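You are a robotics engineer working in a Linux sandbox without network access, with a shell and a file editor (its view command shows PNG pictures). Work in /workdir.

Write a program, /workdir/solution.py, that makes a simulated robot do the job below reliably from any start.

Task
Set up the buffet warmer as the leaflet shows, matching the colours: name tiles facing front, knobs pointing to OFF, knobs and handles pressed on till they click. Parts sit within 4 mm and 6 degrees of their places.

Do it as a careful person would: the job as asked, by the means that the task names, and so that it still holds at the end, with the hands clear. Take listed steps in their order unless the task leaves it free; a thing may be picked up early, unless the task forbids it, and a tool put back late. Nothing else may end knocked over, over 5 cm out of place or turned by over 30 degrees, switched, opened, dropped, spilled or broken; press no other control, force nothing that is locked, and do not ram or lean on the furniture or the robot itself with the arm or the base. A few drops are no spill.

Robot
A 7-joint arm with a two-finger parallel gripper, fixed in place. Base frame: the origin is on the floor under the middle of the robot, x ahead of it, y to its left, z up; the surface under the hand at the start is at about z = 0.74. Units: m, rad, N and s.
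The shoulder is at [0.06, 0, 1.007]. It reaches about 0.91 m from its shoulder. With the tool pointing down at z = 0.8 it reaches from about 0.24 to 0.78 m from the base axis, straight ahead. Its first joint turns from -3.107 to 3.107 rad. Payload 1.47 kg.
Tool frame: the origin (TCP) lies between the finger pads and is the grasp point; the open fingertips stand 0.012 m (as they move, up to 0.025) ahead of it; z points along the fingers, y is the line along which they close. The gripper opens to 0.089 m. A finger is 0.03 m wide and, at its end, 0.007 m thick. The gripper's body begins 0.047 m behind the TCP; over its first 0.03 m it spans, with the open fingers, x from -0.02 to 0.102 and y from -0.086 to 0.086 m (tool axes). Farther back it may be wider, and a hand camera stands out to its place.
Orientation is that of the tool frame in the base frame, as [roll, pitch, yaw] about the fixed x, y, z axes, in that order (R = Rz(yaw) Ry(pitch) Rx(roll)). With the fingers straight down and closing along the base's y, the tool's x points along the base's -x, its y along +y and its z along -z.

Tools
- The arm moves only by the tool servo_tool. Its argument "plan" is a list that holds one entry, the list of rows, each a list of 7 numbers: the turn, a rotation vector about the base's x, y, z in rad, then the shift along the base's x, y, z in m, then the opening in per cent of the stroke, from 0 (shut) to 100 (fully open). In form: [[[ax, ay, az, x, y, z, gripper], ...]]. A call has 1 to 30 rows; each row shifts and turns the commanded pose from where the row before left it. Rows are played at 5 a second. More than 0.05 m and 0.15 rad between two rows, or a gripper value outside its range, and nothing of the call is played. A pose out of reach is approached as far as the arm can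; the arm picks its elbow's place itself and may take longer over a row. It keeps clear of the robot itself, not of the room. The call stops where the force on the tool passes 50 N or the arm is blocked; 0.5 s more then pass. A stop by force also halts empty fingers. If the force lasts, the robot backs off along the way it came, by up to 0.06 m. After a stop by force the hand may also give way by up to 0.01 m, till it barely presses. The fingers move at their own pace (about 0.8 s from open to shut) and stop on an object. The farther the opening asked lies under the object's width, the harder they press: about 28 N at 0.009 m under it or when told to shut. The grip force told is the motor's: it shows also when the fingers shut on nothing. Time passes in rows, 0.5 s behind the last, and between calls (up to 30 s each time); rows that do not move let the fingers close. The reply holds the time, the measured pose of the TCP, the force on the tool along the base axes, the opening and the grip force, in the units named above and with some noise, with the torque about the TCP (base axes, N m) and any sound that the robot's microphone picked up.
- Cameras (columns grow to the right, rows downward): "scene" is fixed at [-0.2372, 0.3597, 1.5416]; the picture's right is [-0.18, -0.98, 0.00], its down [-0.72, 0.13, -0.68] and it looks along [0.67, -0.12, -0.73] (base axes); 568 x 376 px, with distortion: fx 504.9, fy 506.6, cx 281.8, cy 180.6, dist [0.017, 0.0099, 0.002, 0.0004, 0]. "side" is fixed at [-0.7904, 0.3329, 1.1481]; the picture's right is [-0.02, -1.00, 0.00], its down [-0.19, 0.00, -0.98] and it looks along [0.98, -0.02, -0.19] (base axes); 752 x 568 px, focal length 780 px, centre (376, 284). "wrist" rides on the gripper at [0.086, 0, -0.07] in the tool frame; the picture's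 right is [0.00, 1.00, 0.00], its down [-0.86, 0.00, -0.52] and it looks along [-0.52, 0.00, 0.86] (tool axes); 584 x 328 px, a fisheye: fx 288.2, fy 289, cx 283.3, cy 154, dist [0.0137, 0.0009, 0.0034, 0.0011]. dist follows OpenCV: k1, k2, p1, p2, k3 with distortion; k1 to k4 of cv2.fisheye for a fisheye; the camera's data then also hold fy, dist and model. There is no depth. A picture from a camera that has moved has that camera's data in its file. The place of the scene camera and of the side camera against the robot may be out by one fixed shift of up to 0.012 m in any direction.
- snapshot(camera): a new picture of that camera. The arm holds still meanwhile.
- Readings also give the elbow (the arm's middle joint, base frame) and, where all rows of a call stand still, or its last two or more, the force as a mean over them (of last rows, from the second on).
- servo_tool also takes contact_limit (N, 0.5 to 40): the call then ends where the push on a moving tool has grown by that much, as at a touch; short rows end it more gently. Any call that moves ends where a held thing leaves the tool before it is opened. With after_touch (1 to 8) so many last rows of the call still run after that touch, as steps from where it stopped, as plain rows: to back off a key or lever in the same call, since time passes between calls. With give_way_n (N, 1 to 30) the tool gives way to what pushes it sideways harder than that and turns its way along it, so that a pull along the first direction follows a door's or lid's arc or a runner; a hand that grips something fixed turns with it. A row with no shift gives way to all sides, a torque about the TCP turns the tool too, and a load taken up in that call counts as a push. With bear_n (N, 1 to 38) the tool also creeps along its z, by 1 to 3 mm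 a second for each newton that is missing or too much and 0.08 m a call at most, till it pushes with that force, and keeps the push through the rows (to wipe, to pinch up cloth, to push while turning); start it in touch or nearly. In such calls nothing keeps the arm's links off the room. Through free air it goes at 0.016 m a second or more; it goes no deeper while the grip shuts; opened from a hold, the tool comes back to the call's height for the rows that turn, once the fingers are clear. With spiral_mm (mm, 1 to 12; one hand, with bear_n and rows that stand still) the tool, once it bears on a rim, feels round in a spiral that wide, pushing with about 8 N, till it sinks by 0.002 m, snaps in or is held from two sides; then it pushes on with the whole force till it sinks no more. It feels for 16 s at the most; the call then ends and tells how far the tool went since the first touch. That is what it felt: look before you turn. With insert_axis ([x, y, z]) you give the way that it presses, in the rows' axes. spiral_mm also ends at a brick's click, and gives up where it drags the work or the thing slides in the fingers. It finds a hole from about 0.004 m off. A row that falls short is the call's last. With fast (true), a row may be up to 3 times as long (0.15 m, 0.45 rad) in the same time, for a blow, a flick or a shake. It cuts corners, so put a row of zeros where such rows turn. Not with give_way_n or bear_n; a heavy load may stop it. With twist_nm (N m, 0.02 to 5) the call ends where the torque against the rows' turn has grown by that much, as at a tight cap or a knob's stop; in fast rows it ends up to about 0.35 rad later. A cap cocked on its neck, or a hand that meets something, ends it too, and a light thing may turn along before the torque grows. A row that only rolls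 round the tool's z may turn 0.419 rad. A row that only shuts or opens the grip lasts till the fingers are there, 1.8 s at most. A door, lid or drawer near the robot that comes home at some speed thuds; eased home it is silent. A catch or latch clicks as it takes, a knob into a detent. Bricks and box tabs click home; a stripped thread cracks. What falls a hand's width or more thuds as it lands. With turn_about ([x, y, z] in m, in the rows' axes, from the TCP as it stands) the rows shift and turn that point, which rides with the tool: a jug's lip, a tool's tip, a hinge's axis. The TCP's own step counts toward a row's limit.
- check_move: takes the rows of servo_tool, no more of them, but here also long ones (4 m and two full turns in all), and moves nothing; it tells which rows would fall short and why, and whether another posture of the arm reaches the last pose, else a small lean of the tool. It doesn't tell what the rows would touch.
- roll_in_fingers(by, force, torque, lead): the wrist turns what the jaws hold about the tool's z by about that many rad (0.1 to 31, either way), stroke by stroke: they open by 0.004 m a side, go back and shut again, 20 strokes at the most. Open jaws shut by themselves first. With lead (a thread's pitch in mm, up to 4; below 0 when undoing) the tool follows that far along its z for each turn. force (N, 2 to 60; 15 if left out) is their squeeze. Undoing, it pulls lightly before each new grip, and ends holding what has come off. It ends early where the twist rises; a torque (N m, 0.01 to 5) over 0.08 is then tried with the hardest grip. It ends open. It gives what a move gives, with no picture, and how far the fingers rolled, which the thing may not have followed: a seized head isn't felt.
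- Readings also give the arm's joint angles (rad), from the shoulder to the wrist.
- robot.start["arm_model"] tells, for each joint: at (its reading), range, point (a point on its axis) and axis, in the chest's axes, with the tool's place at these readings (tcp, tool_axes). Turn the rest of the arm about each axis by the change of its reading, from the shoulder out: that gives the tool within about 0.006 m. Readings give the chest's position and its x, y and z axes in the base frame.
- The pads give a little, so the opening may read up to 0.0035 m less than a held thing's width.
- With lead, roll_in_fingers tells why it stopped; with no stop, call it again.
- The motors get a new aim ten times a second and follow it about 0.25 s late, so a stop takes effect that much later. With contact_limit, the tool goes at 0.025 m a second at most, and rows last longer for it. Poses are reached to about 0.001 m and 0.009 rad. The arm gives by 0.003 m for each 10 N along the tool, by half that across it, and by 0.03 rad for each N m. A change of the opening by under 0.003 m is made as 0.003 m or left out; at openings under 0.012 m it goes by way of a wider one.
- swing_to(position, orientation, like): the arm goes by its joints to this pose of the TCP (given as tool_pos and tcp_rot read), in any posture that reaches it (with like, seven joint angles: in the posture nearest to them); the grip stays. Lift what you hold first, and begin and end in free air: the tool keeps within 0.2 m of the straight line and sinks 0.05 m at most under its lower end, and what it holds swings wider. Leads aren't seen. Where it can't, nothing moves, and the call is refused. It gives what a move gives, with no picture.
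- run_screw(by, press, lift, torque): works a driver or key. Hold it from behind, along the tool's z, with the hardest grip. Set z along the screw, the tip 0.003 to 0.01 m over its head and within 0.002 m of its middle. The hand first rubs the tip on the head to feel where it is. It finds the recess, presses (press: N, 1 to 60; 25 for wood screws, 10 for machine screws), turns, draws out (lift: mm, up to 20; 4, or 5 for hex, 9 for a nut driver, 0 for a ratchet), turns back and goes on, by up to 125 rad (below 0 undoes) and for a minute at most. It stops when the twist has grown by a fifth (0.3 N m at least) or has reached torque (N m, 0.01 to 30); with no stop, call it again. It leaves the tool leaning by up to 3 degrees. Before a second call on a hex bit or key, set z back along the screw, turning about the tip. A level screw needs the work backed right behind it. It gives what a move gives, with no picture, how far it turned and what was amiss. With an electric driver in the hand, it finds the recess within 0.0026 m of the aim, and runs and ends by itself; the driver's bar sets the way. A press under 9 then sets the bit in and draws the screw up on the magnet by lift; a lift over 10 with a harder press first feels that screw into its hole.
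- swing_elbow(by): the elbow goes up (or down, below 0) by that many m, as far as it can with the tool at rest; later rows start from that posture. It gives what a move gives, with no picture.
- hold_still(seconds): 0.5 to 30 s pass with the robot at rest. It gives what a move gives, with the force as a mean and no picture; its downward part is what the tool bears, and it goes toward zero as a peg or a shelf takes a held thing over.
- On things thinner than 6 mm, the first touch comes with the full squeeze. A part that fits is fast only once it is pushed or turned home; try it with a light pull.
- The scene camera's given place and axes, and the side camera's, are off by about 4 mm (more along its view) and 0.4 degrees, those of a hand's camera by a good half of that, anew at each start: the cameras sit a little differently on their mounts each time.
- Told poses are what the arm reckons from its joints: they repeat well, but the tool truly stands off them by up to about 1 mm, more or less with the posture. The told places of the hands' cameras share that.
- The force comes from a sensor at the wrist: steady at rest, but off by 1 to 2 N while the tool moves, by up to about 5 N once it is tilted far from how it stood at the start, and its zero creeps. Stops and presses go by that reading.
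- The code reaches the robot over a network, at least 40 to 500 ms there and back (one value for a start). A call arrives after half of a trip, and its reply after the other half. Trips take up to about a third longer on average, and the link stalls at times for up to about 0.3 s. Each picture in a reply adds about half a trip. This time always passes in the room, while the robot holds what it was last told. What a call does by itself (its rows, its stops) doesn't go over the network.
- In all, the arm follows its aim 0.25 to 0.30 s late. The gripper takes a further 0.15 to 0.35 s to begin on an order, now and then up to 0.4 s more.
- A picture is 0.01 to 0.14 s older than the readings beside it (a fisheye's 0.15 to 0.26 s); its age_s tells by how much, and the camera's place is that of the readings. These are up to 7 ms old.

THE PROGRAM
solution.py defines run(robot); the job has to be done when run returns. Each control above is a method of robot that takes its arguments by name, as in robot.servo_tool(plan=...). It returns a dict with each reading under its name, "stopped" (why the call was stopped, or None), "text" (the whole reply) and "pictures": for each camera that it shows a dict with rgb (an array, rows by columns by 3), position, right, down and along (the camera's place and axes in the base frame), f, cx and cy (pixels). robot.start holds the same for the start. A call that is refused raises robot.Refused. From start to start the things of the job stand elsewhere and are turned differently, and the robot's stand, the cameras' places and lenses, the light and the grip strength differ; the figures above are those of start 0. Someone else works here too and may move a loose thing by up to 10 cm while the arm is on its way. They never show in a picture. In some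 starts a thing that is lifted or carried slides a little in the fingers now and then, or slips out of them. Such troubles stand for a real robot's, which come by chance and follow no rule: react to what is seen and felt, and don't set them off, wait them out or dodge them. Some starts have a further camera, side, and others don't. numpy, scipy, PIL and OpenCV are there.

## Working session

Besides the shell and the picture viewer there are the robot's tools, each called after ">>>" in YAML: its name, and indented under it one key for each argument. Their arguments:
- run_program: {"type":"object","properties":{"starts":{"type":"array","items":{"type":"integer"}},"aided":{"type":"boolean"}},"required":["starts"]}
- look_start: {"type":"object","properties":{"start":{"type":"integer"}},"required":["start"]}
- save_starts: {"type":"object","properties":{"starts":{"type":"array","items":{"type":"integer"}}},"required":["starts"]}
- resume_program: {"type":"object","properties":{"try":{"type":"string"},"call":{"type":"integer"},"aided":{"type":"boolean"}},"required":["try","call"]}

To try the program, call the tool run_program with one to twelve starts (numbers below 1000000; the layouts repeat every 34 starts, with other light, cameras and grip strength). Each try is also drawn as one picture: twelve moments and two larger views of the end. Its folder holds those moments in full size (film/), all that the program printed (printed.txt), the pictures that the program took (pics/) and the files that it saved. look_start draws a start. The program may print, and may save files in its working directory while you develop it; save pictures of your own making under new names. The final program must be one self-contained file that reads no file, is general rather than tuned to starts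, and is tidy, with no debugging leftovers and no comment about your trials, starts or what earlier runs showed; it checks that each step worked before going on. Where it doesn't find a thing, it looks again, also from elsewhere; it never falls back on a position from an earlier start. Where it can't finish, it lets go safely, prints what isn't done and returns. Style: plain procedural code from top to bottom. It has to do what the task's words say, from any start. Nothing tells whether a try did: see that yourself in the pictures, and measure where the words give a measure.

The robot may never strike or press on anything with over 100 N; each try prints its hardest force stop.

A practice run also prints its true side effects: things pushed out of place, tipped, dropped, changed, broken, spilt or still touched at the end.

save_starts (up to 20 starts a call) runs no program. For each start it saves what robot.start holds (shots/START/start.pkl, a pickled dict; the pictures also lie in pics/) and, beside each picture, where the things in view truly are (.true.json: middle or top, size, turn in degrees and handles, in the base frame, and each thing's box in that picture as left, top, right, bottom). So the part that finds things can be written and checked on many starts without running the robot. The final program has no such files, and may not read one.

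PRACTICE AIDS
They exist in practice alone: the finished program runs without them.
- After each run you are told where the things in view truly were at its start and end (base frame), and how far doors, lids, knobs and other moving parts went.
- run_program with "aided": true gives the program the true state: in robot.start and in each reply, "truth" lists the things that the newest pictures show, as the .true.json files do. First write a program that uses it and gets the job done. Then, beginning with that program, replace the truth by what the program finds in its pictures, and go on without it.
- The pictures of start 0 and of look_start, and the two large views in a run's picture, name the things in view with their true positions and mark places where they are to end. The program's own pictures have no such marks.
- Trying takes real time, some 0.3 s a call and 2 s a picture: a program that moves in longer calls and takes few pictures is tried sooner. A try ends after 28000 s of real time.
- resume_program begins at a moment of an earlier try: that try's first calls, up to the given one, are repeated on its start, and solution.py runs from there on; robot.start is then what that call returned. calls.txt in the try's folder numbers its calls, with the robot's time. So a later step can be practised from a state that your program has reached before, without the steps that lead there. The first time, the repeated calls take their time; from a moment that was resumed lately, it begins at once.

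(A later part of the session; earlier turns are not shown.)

>>> run_program:
  starts: [104,105,108,109,114,115,117,119,121,122,124,125]
  aided: true

```text
start 104: the program ran to its end; ended at 1253 s after 607 calls; force stops 0; side effects: none; picture: runs/029_start104/film.png
truly, at the start (base frame, m): buffet warmer middle [0.521, 0.324, 0.783], turned 136.0 degrees; yellow crock middle [0.218, 0.491, 0.778], turned 47.0 degrees; crock lid middle [0.546, -0.039, 0.763], turned 41.0 degrees; yellow name tile middle [0.321, 0.169, 0.774], turned -48.0 degrees; yellow buffet spoon middle [0.483, 0.024, 0.816], turned -42.0 degrees; red crock middle [0.334, 0.6, 0.778], turned 3.0 degrees; crock lid middle [0.745, -0.124, 0.763], turned 49.0 degrees; red name tile middle [0.219, 0.279, 0.774], turned -48.0 degrees; red buffet spoon middle [0.439, 0.064, 0.816], turned -42.0 degrees; green crock middle [0.142, 0.371, 0.778], turned -37.0 degrees; crock lid middle [0.679, 0.0, 0.763], turned 45.0 degrees; green name tile middle [0.27, 0.224, 0.774], turned -48.0 degrees; green buffet spoon middle [0.394, 0.104, 0.816], turned -42.0 degrees; white heat knob middle [0.269, 0.348, 0.75], turned -3.0 degrees; white heat knob middle [0.299, 0.288, 0.75], turned -112.0 degrees; white heat knob middle [0.371, 0.246, 0.75], turned -66.0 degrees
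truly, at the end (base frame, m): buffet warmer middle [0.521, 0.323, 0.783], turned 136.0 degrees; yellow crock middle [0.596, 0.22, 0.803], turned 3.0 degrees; crock lid middle [0.415, 0.394, 0.859], turned 87.0 degrees; yellow name tile middle [0.681, 0.271, 0.794], turned 136.0 degrees; yellow buffet spoon middle [0.544, 0.167, 0.844], turned 137.0 degrees; red crock middle [0.505, 0.307, 0.803], turned -26.0 degrees; crock lid middle [0.506, 0.307, 0.859], turned 96.0 degrees; red name tile middle [0.591, 0.357, 0.794], turned 136.0 degrees; red buffet spoon middle [0.453, 0.253, 0.844], turned 136.0 degrees; green crock middle [0.415, 0.393, 0.803], turned -52.0 degrees; crock lid middle [0.596, 0.221, 0.859], turned 62.0 degrees; green name tile middle [0.5, 0.443, 0.794], turned 136.0 degrees; green buffet spoon middle [0.362, 0.339, 0.844], turned 137.0 degrees; white heat knob middle [0.549, 0.396, 0.782], turned 138.0 degrees; white heat knob middle [0.639, 0.31, 0.782], turned 138.0 degrees; white heat knob middle [0.458, 0.483, 0.782], turned 138.0 degrees
the warmer is set up

start 105: the program ran to its end; ended at 1307 s after 605 calls; force stops 0; side effects: none; picture: runs/029_start105/film.png
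truly, at the start (base frame, m): buffet warmer middle [0.547, 0.37, 0.783], turned -46.0 degrees; yellow crock middle [0.251, 0.512, 0.778], turned -114.0 degrees; crock lid middle [0.588, 0.001, 0.763], turned 45.0 degrees; yellow name tile middle [0.37, 0.201, 0.774], turned -42.0 degrees; yellow buffet spoon middle [0.493, 0.047, 0.816], turned -41.0 degrees; red crock middle [0.304, 0.646, 0.778], turned 126.0 degrees; crock lid middle [0.759, -0.092, 0.763], turned 140.0 degrees; red name tile middle [0.258, 0.301, 0.774], turned -42.0 degrees; red buffet spoon middle [0.448, 0.086, 0.816], turned -41.0 degrees; green crock middle [0.161, 0.409, 0.778], turned -143.0 degrees; crock lid middle [0.714, 0.035, 0.763], turned 45.0 degrees; green name tile middle [0.314, 0.251, 0.774], turned -42.0 degrees; green buffet spoon middle [0.403, 0.126, 0.816], turned -41.0 degrees; white heat knob middle [0.273, 0.396, 0.75], turned -22.0 degrees; white heat knob middle [0.317, 0.346, 0.75], turned -104.0 degrees; white heat knob middle [0.375, 0.285, 0.75], turned 8.0 degrees
truly, at the end (base frame, m): buffet warmer middle [0.547, 0.37, 0.783], turned -46.0 degrees; yellow crock middle [0.478, 0.476, 0.803], turned -130.0 degrees; crock lid middle [0.478, 0.476, 0.859], turned 88.0 degrees; yellow name tile middle [0.389, 0.43, 0.794], turned -47.0 degrees; yellow buffet spoon middle [0.531, 0.527, 0.844], turned -47.0 degrees; red crock middle [0.564, 0.385, 0.803], turned 93.0 degrees; crock lid middle [0.651, 0.294, 0.859], turned 168.0 degrees; red name tile middle [0.476, 0.34, 0.794], turned -46.0 degrees; red buffet spoon middle [0.617, 0.437, 0.844], turned -47.0 degrees; green crock middle [0.65, 0.295, 0.803], turned 157.0 degrees; crock lid middle [0.565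, 0.386, 0.859], turned 89.0 degrees; green name tile middle [0.562, 0.25, 0.794], turned -46.0 degrees; green buffet spoon middle [0.703, 0.345, 0.844], turned -46.0 degrees; white heat knob middle [0.602, 0.208, 0.782], turned -45.0 degrees; white heat knob middle [0.429, 0.389, 0.782], turned -44.0 degrees; white heat knob middle [0.515, 0.298, 0.782], turned -47.0 degrees
a knob: the fingers did not get hold of it
the warmer is set up

start 108: the program ran to its end; ended at 3461 s after 1960 calls; force stops 0; side effects: none; picture: runs/029_start108/film.png
truly, at the start (base frame, m): buffet warmer middle [0.704, 0.275, 0.783], turned -44.0 degrees; yellow crock middle [0.428, 0.454, 0.778], turned -166.0 degrees; crock lid middle [0.753, -0.055, 0.763], turned 43.0 degrees; yellow name tile middle [0.457, 0.142, 0.774], turned -48.0 degrees; yellow buffet spoon middle [0.631, -0.026, 0.816], turned -44.0 degrees; red crock middle [0.542, 0.552, 0.778], turned -114.0 degrees; crock lid middle [0.813, -0.187, 0.763], turned -106.0 degrees; red name tile middle [0.356, 0.253, 0.774], turned -48.0 degrees; red buffet spoon middle [0.588, 0.016, 0.816], turned -44.0 degrees; green crock middle [0.299, 0.355, 0.778], turned 149.0 degrees; crock lid middle [0.91, -0.097, 0.763], turned -137.0 degrees; green name tile middle [0.407, 0.198, 0.774], turned -48.0 degrees; green buffet spoon middle [0.545, 0.057, 0.816], turned -44.0 degrees; white heat knob middle [0.425, 0.31, 0.75], turned -7.0 degrees; white heat knob middle [0.466, 0.255, 0.75], turned -106.0 degrees; white heat knob middle [0.523, 0.208, 0.75], turned 14.0 degrees
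truly, at the end (base frame, m): buffet warmer middle [0.704, 0.275, 0.783], turned -44.0 degrees; yellow crock middle [0.63, 0.38, 0.803], turned -165.0 degrees; crock lid middle [0.665, 0.321, 0.865], turned 54.0 degrees; yellow name tile middle [0.544, 0.33, 0.794], turned -44.0 degrees; yellow buffet spoon middle [0.681, 0.433, 0.844], turned -44.0 degrees; red crock middle [0.721, 0.29, 0.803], turned -142.0 degrees; crock lid middle [0.631, 0.377, 0.869], turned -61.0 degrees; red name tile middle [0.634, 0.243, 0.794], turned -44.0 degrees; red buffet spoon middle [0.771, 0.345, 0.844], turned -41.0 degrees; green crock middle [0.811, 0.202, 0.803], turned 84.0 degrees; crock lid middle [0.729, 0.286, 0.87], turned -59.0 degrees; green name tile middle [0.723, 0.155, 0.794], turned -44.0 degrees; green buffet spoon middle [0.861, 0.258, 0.844], turned -44.0 degrees; white heat knob middle [0.585, 0.289, 0.782], turned -45.0 degrees; white heat knob middle [0.542, 0.121, 0.75], turned 39.0 degrees; white heat knob middle [0.675, 0.202, 0.782], turned -43.0 degrees
a knob: it is not in the fingers
a knob: its pointer does not show
a knob: its pointer does not show
a knob: its pointer does not show
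a knob: its pointer does not show
a knob: its pointer does not show
a lid: it is not in the fingers
a lid: it was not found
a lid: it was not found
a lid: it was not found
a lid: it was not found
a lid: it was not found
a knob: its pointer does not show
a knob: its pointer does not show
a knob: it does not go into its seat
a knob: it does not go into its seat
a knob: its pointer does not show
a lid: it was not found
a lid: it was not found
a lid: it was not found
a lid: it was not found
a lid: it was not found
a knob: its pointer does not show
a knob: its pointer does not show
a knob: its pointer does not show
a knob: the fingers did not get hold of it
a knob: its pointer does not show
a lid: it was not found
a lid: it was not found
a lid: it was not found
a lid: it was not found
a lid: it was not found
not done: a knob, a lid

start 109: the program ran to its end; ended at 1279 s after 608 calls; force stops 0; side effects: none; picture: runs/029_start109/film.png
truly, at the start (base frame, m): buffet warmer middle [0.618, 0.261, 0.783], turned -44.0 degrees; yellow crock middle [0.351, 0.465, 0.778], turned 47.0 degrees; crock lid middle [0.659, -0.069, 0.763], turned 45.0 degrees; yellow name tile middle [0.436, 0.114, 0.774], turned -39.0 degrees; yellow buffet spoon middle [0.578, -0.031, 0.816], turned -52.0 degrees; red crock middle [0.448, 0.556, 0.778], turned 15.0 degrees; crock lid middle [0.856, -0.161, 0.763], turned 63.0 degrees; red name tile middle [0.32, 0.209, 0.774], turned -39.0 degrees; red buffet spoon middle [0.541, 0.016, 0.816], turned -52.0 degrees; green crock middle [0.238, 0.351, 0.778], turned -100.0 degrees; crock lid middle [0.785, -0.036, 0.763], turned 45.0 degrees; green name tile middle [0.378, 0.162, 0.774], turned -39.0 degrees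; green buffet spoon middle [0.504, 0.063, 0.816], turned -52.0 degrees; white heat knob middle [0.369, 0.3, 0.75], turned -40.0 degrees; white heat knob middle [0.408, 0.259, 0.75], turned -97.0 degrees; white heat knob middle [0.458, 0.217, 0.75], turned 25.0 degrees
truly, at the end (base frame, m): buffet warmer middle [0.618, 0.261, 0.783], turned -44.0 degrees; yellow crock middle [0.544, 0.366, 0.803], turned 32.0 degrees; crock lid middle [0.545, 0.366, 0.859], turned 91.0 degrees; yellow name tile middle [0.459, 0.316, 0.794], turned -44.0 degrees; yellow buffet spoon middle [0.597, 0.418, 0.844], turned -45.0 degrees; red crock middle [0.634, 0.278, 0.803], turned -27.0 degrees; crock lid middle [0.724, 0.19, 0.859], turned 94.0 degrees; red name tile middle [0.549, 0.228, 0.794], turned -45.0 degrees; red buffet spoon middle [0.686, 0.331, 0.844], turned -45.0 degrees; green crock middle [0.723, 0.191, 0.803], turned -145.0 degrees; crock lid middle [0.634, 0.278, 0.859], turned 76.0 degrees; green name tile middle [0.638, 0.142, 0.794], turned -44.0 degrees; green buffet spoon middle [0.775, 0.244, 0.844], turned -44.0 degrees; white heat knob middle [0.679, 0.101, 0.782], turned -47.0 degrees; white heat knob middle [0.5, 0.276, 0.782], turned -45.0 degrees; white heat knob middle [0.589, 0.189, 0.782], turned -43.0 degrees
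a knob: the fingers did not get hold of it
the warmer is set up

start 114: the program ran to its end; ended at 1359 s after 709 calls; force stops 0; side effects: none; picture: runs/029_start114/film.png
truly, at the start (base frame, m): buffet warmer middle [0.591, 0.328, 0.783], turned -44.0 degrees; yellow crock middle [0.258, 0.487, 0.778], turned 156.0 degrees; crock lid middle [0.642, -0.075, 0.763], turned 40.0 degrees; yellow name tile middle [0.376, 0.154, 0.774], turned -48.0 degrees; yellow buffet spoon middle [0.542, 0.012, 0.816], turned -39.0 degrees; red crock middle [0.418, 0.611, 0.778], turned 117.0 degrees; crock lid middle [0.771, -0.177, 0.763], turned -148.0 degrees; red name tile middle [0.276, 0.266, 0.774], turned -48.0 degrees; red buffet spoon middle [0.496, 0.05, 0.816], turned -39.0 degrees; green crock middle [0.165, 0.383, 0.778], turned 27.0 degrees; crock lid middle [0.741, 0.003, 0.763], turned 43.0 degrees; green name tile middle [0.326, 0.21, 0.774], turned -48.0 degrees; green buffet spoon middle [0.449, 0.088, 0.816], turned -39.0 degrees; white heat knob middle [0.311, 0.317, 0.75], turned -42.0 degrees; white heat knob middle [0.361, 0.267, 0.75], turned -127.0 degrees; white heat knob middle [0.394, 0.309, 0.75], turned 6.0 degrees
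truly, at the end (base frame, m): buffet warmer middle [0.591, 0.328, 0.783], turned -44.0 degrees; yellow crock middle [0.516, 0.431, 0.803], turned 133.0 degrees; crock lid middle [0.606, 0.345, 0.859], turned 72.0 degrees; yellow name tile middle [0.431, 0.381, 0.794], turned -44.0 degrees; yellow buffet spoon middle [0.567, 0.485, 0.844], turned -42.0 degrees; red crock middle [0.606, 0.345, 0.803], turned 74.0 degrees; crock lid middle [0.697, 0.258, 0.859], turned -117.0 degrees; red name tile middle [0.522, 0.295, 0.794], turned -44.0 degrees; red buffet spoon middle [0.658, 0.398, 0.844], turned -43.0 degrees; green crock middle [0.697, 0.257, 0.803], turned -31.0 degrees; crock lid middle [0.516, 0.432, 0.859], turned 90.0 degrees; green name tile middle [0.611, 0.208, 0.794], turned -44.0 degrees; green buffet spoon middle [0.748, 0.312, 0.844], turned -44.0 degrees; white heat knob middle [0.472, 0.341, 0.782], turned -43.0 degrees; white heat knob middle [0.653, 0.169, 0.782], turned -42.0 degrees; white heat knob middle [0.563, 0.255, 0.782], turned -43.0 degrees
the warmer is set up

start 115: the program ran to its end; ended at 1216 s after 559 calls; force stops 0; side effects: none; picture: runs/029_start115/film.png
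truly, at the start (base frame, m): buffet warmer middle [0.68, 0.325, 0.783], turned -46.0 degrees; yellow crock middle [0.379, 0.444, 0.778], turned 45.0 degrees; crock lid middle [0.719, -0.088, 0.763], turned -37.0 degrees; yellow name tile middle [0.468, 0.156, 0.774], turned -38.0 degrees; yellow buffet spoon middle [0.642, -0.014, 0.816], turned -52.0 degrees; red crock middle [0.439, 0.576, 0.778], turned 125.0 degrees; crock lid middle [0.904, -0.13, 0.763], turned -145.0 degrees; red name tile middle [0.35, 0.248, 0.774], turned -38.0 degrees; red buffet spoon middle [0.605, 0.033, 0.816], turned -52.0 degrees; green crock middle [0.26, 0.368, 0.778], turned -14.0 degrees; crock lid middle [0.822, -0.004, 0.763], turned 48.0 degrees; green name tile middle [0.409, 0.202, 0.774], turned -38.0 degrees; green buffet spoon middle [0.569, 0.08, 0.816], turned -52.0 degrees; white heat knob middle [0.421, 0.352, 0.75], turned -21.0 degrees; white heat knob middle [0.441, 0.281, 0.75], turned -106.0 degrees; white heat knob middle [0.493, 0.231, 0.75], turned 33.0 degrees
truly, at the end (base frame, m): buffet warmer middle [0.68, 0.325, 0.783], turned -46.0 degrees; yellow crock middle [0.609, 0.432, 0.803], turned 30.0 degrees; crock lid middle [0.609, 0.431, 0.859], turned 7.0 degrees; yellow name tile middle [0.522, 0.383, 0.794], turned -46.0 degrees; yellow buffet spoon middle [0.662, 0.483, 0.844], turned -46.0 degrees; red crock middle [0.696, 0.34, 0.803], turned 125.0 degrees; crock lid middle [0.783, 0.251, 0.859], turned -130.0 degrees; red name tile middle [0.609, 0.294, 0.794], turned -46.0 degrees; red buffet spoon middle [0.749, 0.392, 0.844], turned -46.0 degrees; green crock middle [0.783, 0.251, 0.803], turned -60.0 degrees; crock lid middle [0.696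, 0.341, 0.859], turned 77.0 degrees; green name tile middle [0.697, 0.204, 0.794], turned -46.0 degrees; green buffet spoon middle [0.836, 0.303, 0.844], turned -46.0 degrees; white heat knob middle [0.649, 0.253, 0.782], turned -46.0 degrees; white heat knob middle [0.562, 0.342, 0.782], turned -46.0 degrees; white heat knob middle [0.736, 0.163, 0.782], turned -46.0 degrees
the warmer is set up

start 117: the program ran to its end; ended at 1308 s after 599 calls; force stops 0; side effects: none; picture: runs/029_start117/film.png
truly, at the start (base frame, m): buffet warmer middle [0.507, 0.321, 0.783], turned -47.0 degrees; yellow crock middle [0.226, 0.473, 0.778], turned -56.0 degrees; crock lid middle [0.567, -0.053, 0.763], turned 47.0 degrees; yellow name tile middle [0.301, 0.171, 0.774], turned -46.0 degrees; yellow buffet spoon middle [0.439, 0.027, 0.816], turned -50.0 degrees; red crock middle [0.32, 0.589, 0.778], turned 45.0 degrees; crock lid middle [0.755, -0.133, 0.763], turned -18.0 degrees; red name tile middle [0.196, 0.279, 0.774], turned -46.0 degrees; red buffet spoon middle [0.4, 0.073, 0.816], turned -50.0 degrees; green crock middle [0.135, 0.377, 0.778], turned 124.0 degrees; crock lid middle [0.679, 0.0, 0.763], turned 45.0 degrees; green name tile middle [0.248, 0.225, 0.774], turned -46.0 degrees; green buffet spoon middle [0.362, 0.119, 0.816], turned -50.0 degrees; white heat knob middle [0.253, 0.345, 0.75], turned -21.0 degrees; white heat knob middle [0.292, 0.299, 0.75], turned -82.0 degrees; white heat knob middle [0.334, 0.258, 0.75], turned 6.0 degrees
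truly, at the end (base frame, m): buffet warmer middle [0.507, 0.321, 0.783], turned -47.0 degrees; yellow crock middle [0.437, 0.428, 0.803], turned -71.0 degrees; crock lid middle [0.438, 0.428, 0.859], turned 91.0 degrees; yellow name tile middle [0.35, 0.382, 0.794], turned -47.0 degrees; yellow buffet spoon middle [0.491, 0.478, 0.844], turned -44.0 degrees; red crock middle [0.524, 0.337, 0.803], turned 14.0 degrees; crock lid middle [0.61, 0.246, 0.859], turned 25.0 degrees; red name tile middle [0.435, 0.291, 0.794], turned -46.0 degrees; red buffet spoon middle [0.577, 0.388, 0.844], turned -46.0 degrees; green crock middle [0.609, 0.246, 0.803], turned 62.0 degrees; crock lid middle [0.523, 0.336, 0.859], turned 85.0 degrees; green name tile middle [0.522, 0.2, 0.794], turned -47.0 degrees; green buffet spoon middle [0.664, 0.297, 0.844], turned -47.0 degrees; white heat knob middle [0.561, 0.159, 0.782], turned -47.0 degrees; white heat knob middle [0.475, 0.249, 0.782], turned -47.0 degrees; white heat knob middle [0.389, 0.34, 0.782], turned -47.0 degrees
a lid: it is not where it was
the warmer is set up

start 119: the program ran to its end; ended at 1310 s after 599 calls; force stops 0; side effects: none; picture: runs/029_start119/film.png
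truly, at the start (base frame, m): buffet warmer middle [0.622, 0.333, 0.783], turned -47.0 degrees; yellow crock middle [0.378, 0.518, 0.778], turned -106.0 degrees; crock lid middle [0.746, -0.105, 0.763], turned 49.0 degrees; yellow name tile middle [0.442, 0.154, 0.774], turned -44.0 degrees; yellow buffet spoon middle [0.609, 0.043, 0.816], turned -48.0 degrees; red crock middle [0.494, 0.631, 0.778], turned 17.0 degrees; crock lid middle [0.9, -0.192, 0.763], turned -86.0 degrees; red name tile middle [0.334, 0.258, 0.774], turned -44.0 degrees; red buffet spoon middle [0.569, 0.087, 0.816], turned -48.0 degrees; green crock middle [0.281, 0.387, 0.778], turned -11.0 degrees; crock lid middle [0.805, 0.011, 0.763], turned 50.0 degrees; green name tile middle [0.388, 0.206, 0.774], turned -44.0 degrees; green buffet spoon middle [0.529, 0.131, 0.816], turned -48.0 degrees; white heat knob middle [0.382, 0.322, 0.75], turned 8.0 degrees; white heat knob middle [0.423, 0.278, 0.75], turned 93.0 degrees; white heat knob middle [0.489, 0.25, 0.75], turned 24.0 degrees
truly, at the end (base frame, m): buffet warmer middle [0.622, 0.334, 0.783], turned -47.0 degrees; yellow crock middle [0.554, 0.442, 0.803], turned -93.0 degrees; crock lid middle [0.554, 0.441, 0.859], turned 106.0 degrees; yellow name tile middle [0.466, 0.397, 0.794], turned -48.0 degrees; yellow buffet spoon middle [0.609, 0.492, 0.844], turned -47.0 degrees; red crock middle [0.64, 0.35, 0.803], turned -28.0 degrees; crock lid middle [0.724, 0.257, 0.859], turned -74.0 degrees; red name tile middle [0.551, 0.305, 0.794], turned -47.0 degrees; red buffet spoon middle [0.694, 0.4, 0.844], turned -47.0 degrees; green crock middle [0.724, 0.257, 0.803], turned -43.0 degrees; crock lid middle [0.639,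 0.35, 0.859], turned 77.0 degrees; green name tile middle [0.636, 0.213, 0.794], turned -47.0 degrees; green buffet spoon middle [0.779, 0.307, 0.844], turned -47.0 degrees; white heat knob middle [0.59, 0.262, 0.782], turned -47.0 degrees; white heat knob middle [0.674, 0.171, 0.782], turned -51.0 degrees; white heat knob middle [0.505, 0.354, 0.782], turned -45.0 degrees
the warmer is set up

start 121: the program ran to its end; ended at 1529 s after 841 calls; force stops 0; side effects: none; picture: runs/029_start121/film.png
truly, at the start (base frame, m): buffet warmer middle [0.569, 0.392, 0.783], turned -45.0 degrees; yellow crock middle [0.264, 0.566, 0.778], turned -76.0 degrees; crock lid middle [0.63, 0.022, 0.763], turned 49.0 degrees; yellow name tile middle [0.368, 0.222, 0.774], turned -46.0 degrees; yellow buffet spoon middle [0.528, 0.074, 0.816], turned -52.0 degrees; red crock middle [0.399, 0.646, 0.778], turned -121.0 degrees; crock lid middle [0.843, -0.095, 0.763], turned -154.0 degrees; red name tile middle [0.264, 0.33, 0.774], turned -46.0 degrees; red buffet spoon middle [0.491, 0.121, 0.816], turned -52.0 degrees; green crock middle [0.194, 0.423, 0.778], turned 32.0 degrees; crock lid middle [0.75, 0.071, 0.763], turned 45.0 degrees; green name tile middle [0.316, 0.276, 0.774], turned -46.0 degrees; green buffet spoon middle [0.454, 0.168, 0.816], turned -52.0 degrees; white heat knob middle [0.321, 0.405, 0.75], turned -24.0 degrees; white heat knob middle [0.37, 0.37, 0.75], turned -78.0 degrees; white heat knob middle [0.405, 0.304, 0.75], turned 32.0 degrees
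truly, at the end (base frame, m): buffet warmer middle [0.569, 0.392, 0.783], turned -45.0 degrees; yellow crock middle [0.497, 0.498, 0.803], turned -90.0 degrees; crock lid middle [0.497, 0.5, 0.859], turned 91.0 degrees; yellow name tile middle [0.41, 0.449, 0.794], turned -45.0 degrees; yellow buffet spoon middle [0.55, 0.548, 0.844], turned -45.0 degrees; red crock middle [0.586, 0.409, 0.803], turned 178.0 degrees; crock lid middle [0.674, 0.319, 0.859], turned -124.0 degrees; red name tile middle [0.498, 0.361, 0.794], turned -45.0 degrees; red buffet spoon middle [0.638, 0.46, 0.844], turned -45.0 degrees; green crock middle [0.672, 0.319, 0.803], turned -28.0 degrees; crock lid middle [0.586, 0.411, 0.859], turned 89.0 degrees; green name tile middle [0.587, 0.272, 0.794], turned -45.0 degrees; green buffet spoon middle [0.725, 0.372, 0.844], turned -45.0 degrees; white heat knob middle [0.539, 0.32, 0.782], turned -44.0 degrees; white heat knob middle [0.451, 0.408, 0.782], turned -47.0 degrees; white heat knob middle [0.627, 0.231, 0.782], turned -47.0 degrees
the warmer is set up

start 122: the program ran to its end; ended at 1354 s after 564 calls; force stops 0; side effects: none; picture: runs/029_start122/film.png
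truly, at the start (base frame, m): buffet warmer middle [0.586, 0.467, 0.783], turned -42.0 degrees; yellow crock middle [0.3, 0.622, 0.778], turned 101.0 degrees; crock lid middle [0.604, 0.094, 0.763], turned -121.0 degrees; yellow name tile middle [0.393, 0.33, 0.774], turned -45.0 degrees; yellow buffet spoon middle [0.536, 0.167, 0.816], turned -54.0 degrees; red crock middle [0.43, 0.722, 0.778], turned 46.0 degrees; crock lid middle [0.784, -0.019, 0.763], turned 102.0 degrees; red name tile middle [0.287, 0.437, 0.774], turned -45.0 degrees; red buffet spoon middle [0.501, 0.216, 0.816], turned -54.0 degrees; green crock middle [0.191, 0.511, 0.778], turned 147.0 degrees; crock lid middle [0.737, 0.149, 0.763], turned 50.0 degrees; green name tile middle [0.34, 0.383, 0.774], turned -45.0 degrees; green buffet spoon middle [0.466, 0.265, 0.816], turned -54.0 degrees; white heat knob middle [0.332, 0.5, 0.75], turned 16.0 degrees; white heat knob middle [0.384, 0.435, 0.75], turned -98.0 degrees; white heat knob middle [0.421, 0.384, 0.75], turned 36.0 degrees
truly, at the end (base frame, m): buffet warmer middle [0.586, 0.467, 0.783], turned -42.0 degrees; yellow crock middle [0.508, 0.567, 0.803], turned 74.0 degrees; crock lid middle [0.695, 0.401, 0.859], turned -133.0 degrees; yellow name tile middle [0.424, 0.515, 0.794], turned -42.0 degrees; yellow buffet spoon middle [0.557, 0.623, 0.844], turned -43.0 degrees; red crock middle [0.6, 0.484, 0.803], turned 16.0 degrees; crock lid middle [0.508, 0.568, 0.859], turned 150.0 degrees; red name tile middle [0.518, 0.431, 0.794], turned -42.0 degrees; red buffet spoon middle [0.65, 0.54, 0.844], turned -42.0 degrees; green crock middle [0.694, 0.402, 0.803], turned 91.0 degrees; crock lid middle [0.602, 0.484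, 0.859], turned 83.0 degrees; green name tile middle [0.611, 0.348, 0.794], turned -42.0 degrees; green buffet spoon middle [0.744, 0.456, 0.844], turned -42.0 degrees; white heat knob middle [0.467, 0.476, 0.782], turned -40.0 degrees; white heat knob middle [0.56, 0.393, 0.782], turned -40.0 degrees; white heat knob middle [0.654, 0.31, 0.782], turned -41.0 degrees
the warmer is set up

start 124: the program ran to its end; ended at 1321 s after 628 calls; force stops 0; side effects: none; picture: runs/029_start124/film.png
truly, at the start (base frame, m): buffet warmer middle [0.604, 0.264, 0.783], turned -43.0 degrees; yellow crock middle [0.301, 0.448, 0.778], turned 58.0 degrees; crock lid middle [0.617, -0.11, 0.763], turned 39.0 degrees; yellow name tile middle [0.373, 0.09, 0.774], turned -42.0 degrees; yellow buffet spoon middle [0.52, -0.069, 0.816], turned -44.0 degrees; red crock middle [0.41, 0.534, 0.778], turned 56.0 degrees; crock lid middle [0.749, -0.23, 0.763], turned -32.0 degrees; red name tile middle [0.261, 0.19, 0.774], turned -42.0 degrees; red buffet spoon middle [0.477, -0.027, 0.816], turned -44.0 degrees; green crock middle [0.174, 0.371, 0.778], turned -85.0 degrees; crock lid middle [0.716, -0.035, 0.763], turned -45.0 degrees; green name tile middle [0.317, 0.14, 0.774], turned -42.0 degrees; green buffet spoon middle [0.434, 0.014, 0.816], turned -44.0 degrees; white heat knob middle [0.314, 0.267, 0.75], turned -41.0 degrees; white heat knob middle [0.346, 0.219, 0.75], turned -69.0 degrees; white heat knob middle [0.397, 0.174, 0.75], turned 121.0 degrees
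truly, at the end (base frame, m): buffet warmer middle [0.604, 0.264, 0.783], turned -43.0 degrees; yellow crock middle [0.528, 0.366, 0.803], turned 44.0 degrees; crock lid middle [0.62, 0.282, 0.859], turned 71.0 degrees; yellow name tile middle [0.445, 0.315, 0.799], turned -43.0 degrees; yellow buffet spoon middle [0.579, 0.42, 0.844], turned -43.0 degrees; red crock middle [0.619, 0.281, 0.803], turned 26.0 degrees; crock lid middle [0.711, 0.196, 0.859], turned 0.0 degrees; red name tile middle [0.536, 0.23, 0.794], turned -43.0 degrees; red buffet spoon middle [0.67, 0.336, 0.844], turned -43.0 degrees; green crock middle [0.712, 0.195, 0.803], turned -175.0 degrees; crock lid middle [0.529, 0.366, 0.859], turned -12.0 degrees; green name tile middle [0.628, 0.145, 0.794], turned -43.0 degrees; green buffet spoon middle [0.763, 0.25, 0.844], turned -42.0 degrees; white heat knob middle [0.669, 0.106, 0.782], turned -42.0 degrees; white heat knob middle [0.577, 0.191, 0.782], turned -41.0 degrees; white heat knob middle [0.486, 0.276, 0.782], turned -45.0 degrees
a handle: it is not in the fingers
a handle: the fingers did not get hold of it
the warmer is set up

start 125: the program ran to its end; ended at 1372 s after 668 calls; force stops 0; side effects: none; picture: runs/029_start125/film.png
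truly, at the start (base frame, m): buffet warmer middle [0.618, 0.343, 0.783], turned -44.0 degrees; yellow crock middle [0.334, 0.526, 0.778], turned -176.0 degrees; crock lid middle [0.663, -0.03, 0.763], turned 48.0 degrees; yellow name tile middle [0.425, 0.234, 0.774], turned -44.0 degrees; yellow buffet spoon middle [0.548, 0.075, 0.816], turned -49.0 degrees; red crock middle [0.424, 0.643, 0.778], turned -135.0 degrees; crock lid middle [0.872, -0.102, 0.763], turned 97.0 degrees; red name tile middle [0.318, 0.339, 0.774], turned -44.0 degrees; red buffet spoon middle [0.509, 0.121, 0.816], turned -49.0 degrees; green crock middle [0.205, 0.425, 0.778], turned -76.0 degrees; crock lid middle [0.772, 0.04, 0.763], turned 50.0 degrees; green name tile middle [0.371, 0.286, 0.774], turned -44.0 degrees; green buffet spoon middle [0.47, 0.166, 0.816], turned -49.0 degrees; white heat knob middle [0.359, 0.4, 0.75], turned -9.0 degrees; white heat knob middle [0.415, 0.332, 0.75], turned -95.0 degrees; white heat knob middle [0.469, 0.291, 0.75], turned 13.0 degrees
truly, at the end (base frame, m): buffet warmer middle [0.618, 0.343, 0.783], turned -44.0 degrees; yellow crock middle [0.545, 0.446, 0.803], turned 156.0 degrees; crock lid middle [0.546, 0.446, 0.859], turned 94.0 degrees; yellow name tile middle [0.459, 0.398, 0.794], turned -44.0 degrees; yellow buffet spoon middle [0.597, 0.5, 0.844], turned -44.0 degrees; red crock middle [0.635, 0.359, 0.803], turned -119.0 degrees; crock lid middle [0.724, 0.271, 0.859], turned 113.0 degrees; red name tile middle [0.548, 0.31, 0.794], turned -45.0 degrees; red buffet spoon middle [0.686, 0.412, 0.844], turned -44.0 degrees; green crock middle [0.724, 0.271, 0.803], turned -149.0 degrees; crock lid middle [0.636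, 0.36, 0.859], turned 76.0 degrees; green name tile middle [0.638, 0.222, 0.794], turned -45.0 degrees; green buffet spoon middle [0.776, 0.325, 0.844], turned -43.0 degrees; white heat knob middle [0.589, 0.27, 0.782], turned -45.0 degrees; white heat knob middle [0.5, 0.358, 0.782], turned -43.0 degrees; white heat knob middle [0.678, 0.183, 0.782], turned -46.0 degrees
a lid: the fingers did not get hold of it
the warmer is set up
```

```bash
cd /workdir; rm -rf /tmp/src_029; cp -r src /tmp/src_029; python dev/digest.py 029 | cut -c1-900
```

```text
029_start104 t98 handle: shows0.27 | t229 knob: taps2 | t310 knob: taps7 slid20 hand[ -4.2   0.6 -19.5] y0.9 t0
029_start105 t145 handle: shows0.27 | t343 knob: a knob: the fingers did not get hold of it | t451 knob: taps2 | t1210 spoon: placed[ 0.5 -1.1  0.2] y0.3 t2
029_start108 t145 handle: taps26 shows0.23 | t373 handle: shows0.25 | t451 knob: placed[  11.  -101.9  -31.9] y58.2 t0 a knob: it is not in the fingers | t582 knob: taps2 top pointer2.2,not,not,not,not,not a knob: its pointer does not show a knob: its pointer does not show a knob: its pointer does not show a knob: its pointer does not show a knob: its pointer does not show | t858 crock: hand[3.  0.1 0.5] y-168.6 t5 | t929 lid: placed[ 54.5 -14.5   6. ] y102.2 t0 a lid: it is not in the fingers | t1095 lid: taps7 placed[ 1.5 -1.6 10. ] y-13.8 t19 sits-lid True 0.22 | t1192 lid: taps6 slid6 hand[ 5.7 -1.  -3.1] y-61.5 t6 placed[ 6.7  3.7 12. ] y-16.8 t15 sits-lid True 0.24 a lid: it was not found a lid: it was not found a lid: it was not found a lid: it was not found a lid: it was not found | t1385 tile: hand[-2.6 -0.2  1.6] y-0.1 t1 | t1444 spoon: placed[-3.1  0.8 -0. ] y0.2 t0 sits-spoon
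029_start109 t101 handle: taps5 | t265 knob: pointer3.0,-1.4 | t408 knob: a knob: the fingers did not get hold of it | t443 knob: placed[0.5 0.1 0.1] y-2.7 t0 | t1176 spoon: taps2 hand[ 0.  -1.5 -1.5] y16.3 t1 swingend
029_start114 t92 handle: shows0.26 | t193 handle: taps9 slid7 swingend | t320 knob: taps5 | t462 knob: taps3 | t537 crock: slid3 | t661 crock: slid7 | t896 tile: taps10 | t1107 spoon: taps3
029_start115 
029_start117 t164 handle: shows0.23 | t240 knob: taps2 | t313 knob: taps6 placed[-0.4 -0.5  0.2] y2.6 t0 pointer3.1,-1.3 | t623 crock: shows0.03 a lid: it is not where it was | t1068 spoon: hand[-1.7 -0.5 -1.7] y-13.5 t1 placed[-0.8 -0.5  0.3] y2.6 t0
029_start119 t96 handle: shows0.25 | t169 handle: shows0.21 | t381 knob: taps3 slid19 hand[ -4.1  -0.5 -19.6] y0.1 t1 placed[-0.2 -0.1  0.1] y-3.7 t0 | t867 tile: taps6 slid6 | t1196 spoon: taps3
029_start121 t197 handle: taps10 slid13 top | t402 knob: taps2 placed[-0.6  0.6  0.2] y3.1 t0 pointer3.2,1.0 | t739 lid: taps22 placed[-2.6  2.7  0.3] y136.2 t0 | t932 lid: taps21 hand[-0.2  0.6  0.7] y134.9 t4 placed[-1.7  3.1  0.3] y134.2 t0 | t1436 spoon: taps2 hand[ 0.7 -0.8 -1.7] y15.2 t1
029_start122 t105 handle: shows0.26 | t337 knob: taps3 pointer-2.8,0.9
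029_start124 t94 handle: a handle: it is not in the fingers | t140 handle: a handle: the fingers did not get hold of it | t900 tile: taps3 slid13 hand[ 1.9 -0.8 -6.7] y-0.3 t8 placed[1.  0.7 5.3] y-0.1 t17
029_start125 t101 handle: shows0.26 | t248 knob: pointer-3.1,0.5 | t330 knob: placed[-0.3 -0.2  0.1] y4.4 t0 pointer4.8,-1.3 | t405 knob: taps2 top | t747 lid: a lid: the fingers did not get hold of it | t947 tile: taps2 | t1122 spoon: hand[ 2.8 -1.3 -0.4] y0.2 t1 | t1183 spoon: taps15 hand[ 0.9 -2.9 -1.5] y1.5 t3
```

```bash
cd /workdir; grep -n "TAKE tile yellow" -A 22 runs/029_start124/log.txt | cut -c1-220; grep -n "SITS tile yellow\|NEWPOS" runs/029_start124/log.txt | grep -i "tile" | cut -c1-220
```

```text
203:t900 TAKE tile yellow cost 3.2 w6 grip z [-0.2  0.  -1. ] x [-1.   0.   0.2] at [ -52.1 -307.6   12.3] r[0.  0.  3.6] [ 0.2 -0.2 -0.   2.6  0.2  0.9 -2.4]
204-    v67 fit tile 0.73 d [ 0.8 -0.2  0. ] t [ 0.   0.  -2.5] [ -51.3 -307.8   12.3] r[0.  0.  1.1]
205-      shows 0.63
206-    t919 play {} asked [0. 0. 0.] went [0. 0. 0.] F [-0.5 -0.3  0.7] gap 6.1 |  
207-    v68 fit tile 0.58 d [-0.3 -0.  -0.1] t [-0.  -0.2 -0. ] in hand
208-      slid [-2.6 -0.1 12.7]
209-      TRUE in hand-est [ 1.9 -0.8 -6.7] yaw -0.3 tilt 8
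210-    v68 fit warmer 0.56 d [-1.2  0.4  0. ] t [ 0.  0. -0.] [0. 0. 0.] r[ 0.  0. -0.]
211-      above 4.3 at [-152.4  -95. ] 0.1 F [ 0.  -1.2  1.2] off [-0.3  0. ] gap 6.1
212-      above 11.5 at [-151.7  -89.2] -0.1 F [ 0.2 -1.   0.9] off [0.4 0.7] gap 6.1
213-      above 4.3 at [-152.1  -95. ] 0.4 F [-0.1 -0.9  0.9] off [-0.  -0.4] gap 6.1
214-    t953 play {'bear_n': 5, 'insert_axis': [0, 0, -1]} asked [0. 0. 0.] went [0.3 0.2 0. ] F [-1.9 -1.8  4.4] gap 6.1 |  
215-    t955 NEWPOS yellow name tile [445. 315. 799.] tilt 17 yaw -43.0 tool [437.5 321.  838. ] was []
216-    v69 SITS tile yellow True 0.90 [-0.4  0.2  0.1] [-0.5 -0.2 -0.1]
217-      TRUE placed-est [1.  0.7 5.3] yaw -0.1 tilt 17
218-    v70 fit tile 0.76 d [0.7 0.4 0. ] t [ 0.   0.  -0.6] [-201.1 -310.4   12.3] r[0.  0.  1.7]
219-      shows 0.66
220-t961 TAKE tile red cost 2.4 w6 grip z [ 0.5 -0.  -0.9] x [ 0.9 -0.   0.5] at [-201.1 -310.4   12.3] r[0.  0.  1.7] [ 1.2 -0.3  0.1  2.7 -0.5  1.   2.3]
221-    v71 fit tile 0.78 d [-0.  -0.5  0. ] t [ 0.   0.  -0.5] [-201.2 -310.9   12.3] r[0.  0.  1.3]
222-      shows 0.77
223-    t982 play {} asked [0. 0. 0.] went [0. 0. 0.] F [-0.9  0.2  0.4] gap 6.1 |  
224-    v72 fit tile 0.72 d [-0.2 -0.  -0.3] t [-0.  -0.1  0. ] in hand
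225-      slid [-0.2  0.  -0.3]
215:    t955 NEWPOS yellow name tile [445. 315. 799.] tilt 17 yaw -43.0 tool [437.5 321.  838. ] was []
216:    v69 SITS tile yellow True 0.90 [-0.4  0.2  0.1] [-0.5 -0.2 -0.1]
230:    t1010 NEWPOS red name tile [536. 230. 794.] tilt 0 yaw -43.0 tool [529.5 235.9 823.1] was []
245:    t1063 NEWPOS green name tile [628. 145. 794.] tilt 0 yaw -43.0 tool [621.1 150.6 823. ] was []
299:    v93 SITS tile yellow True 0.53 [1.2 0.6 1.3] [-1.1  1.  -0.3]
```

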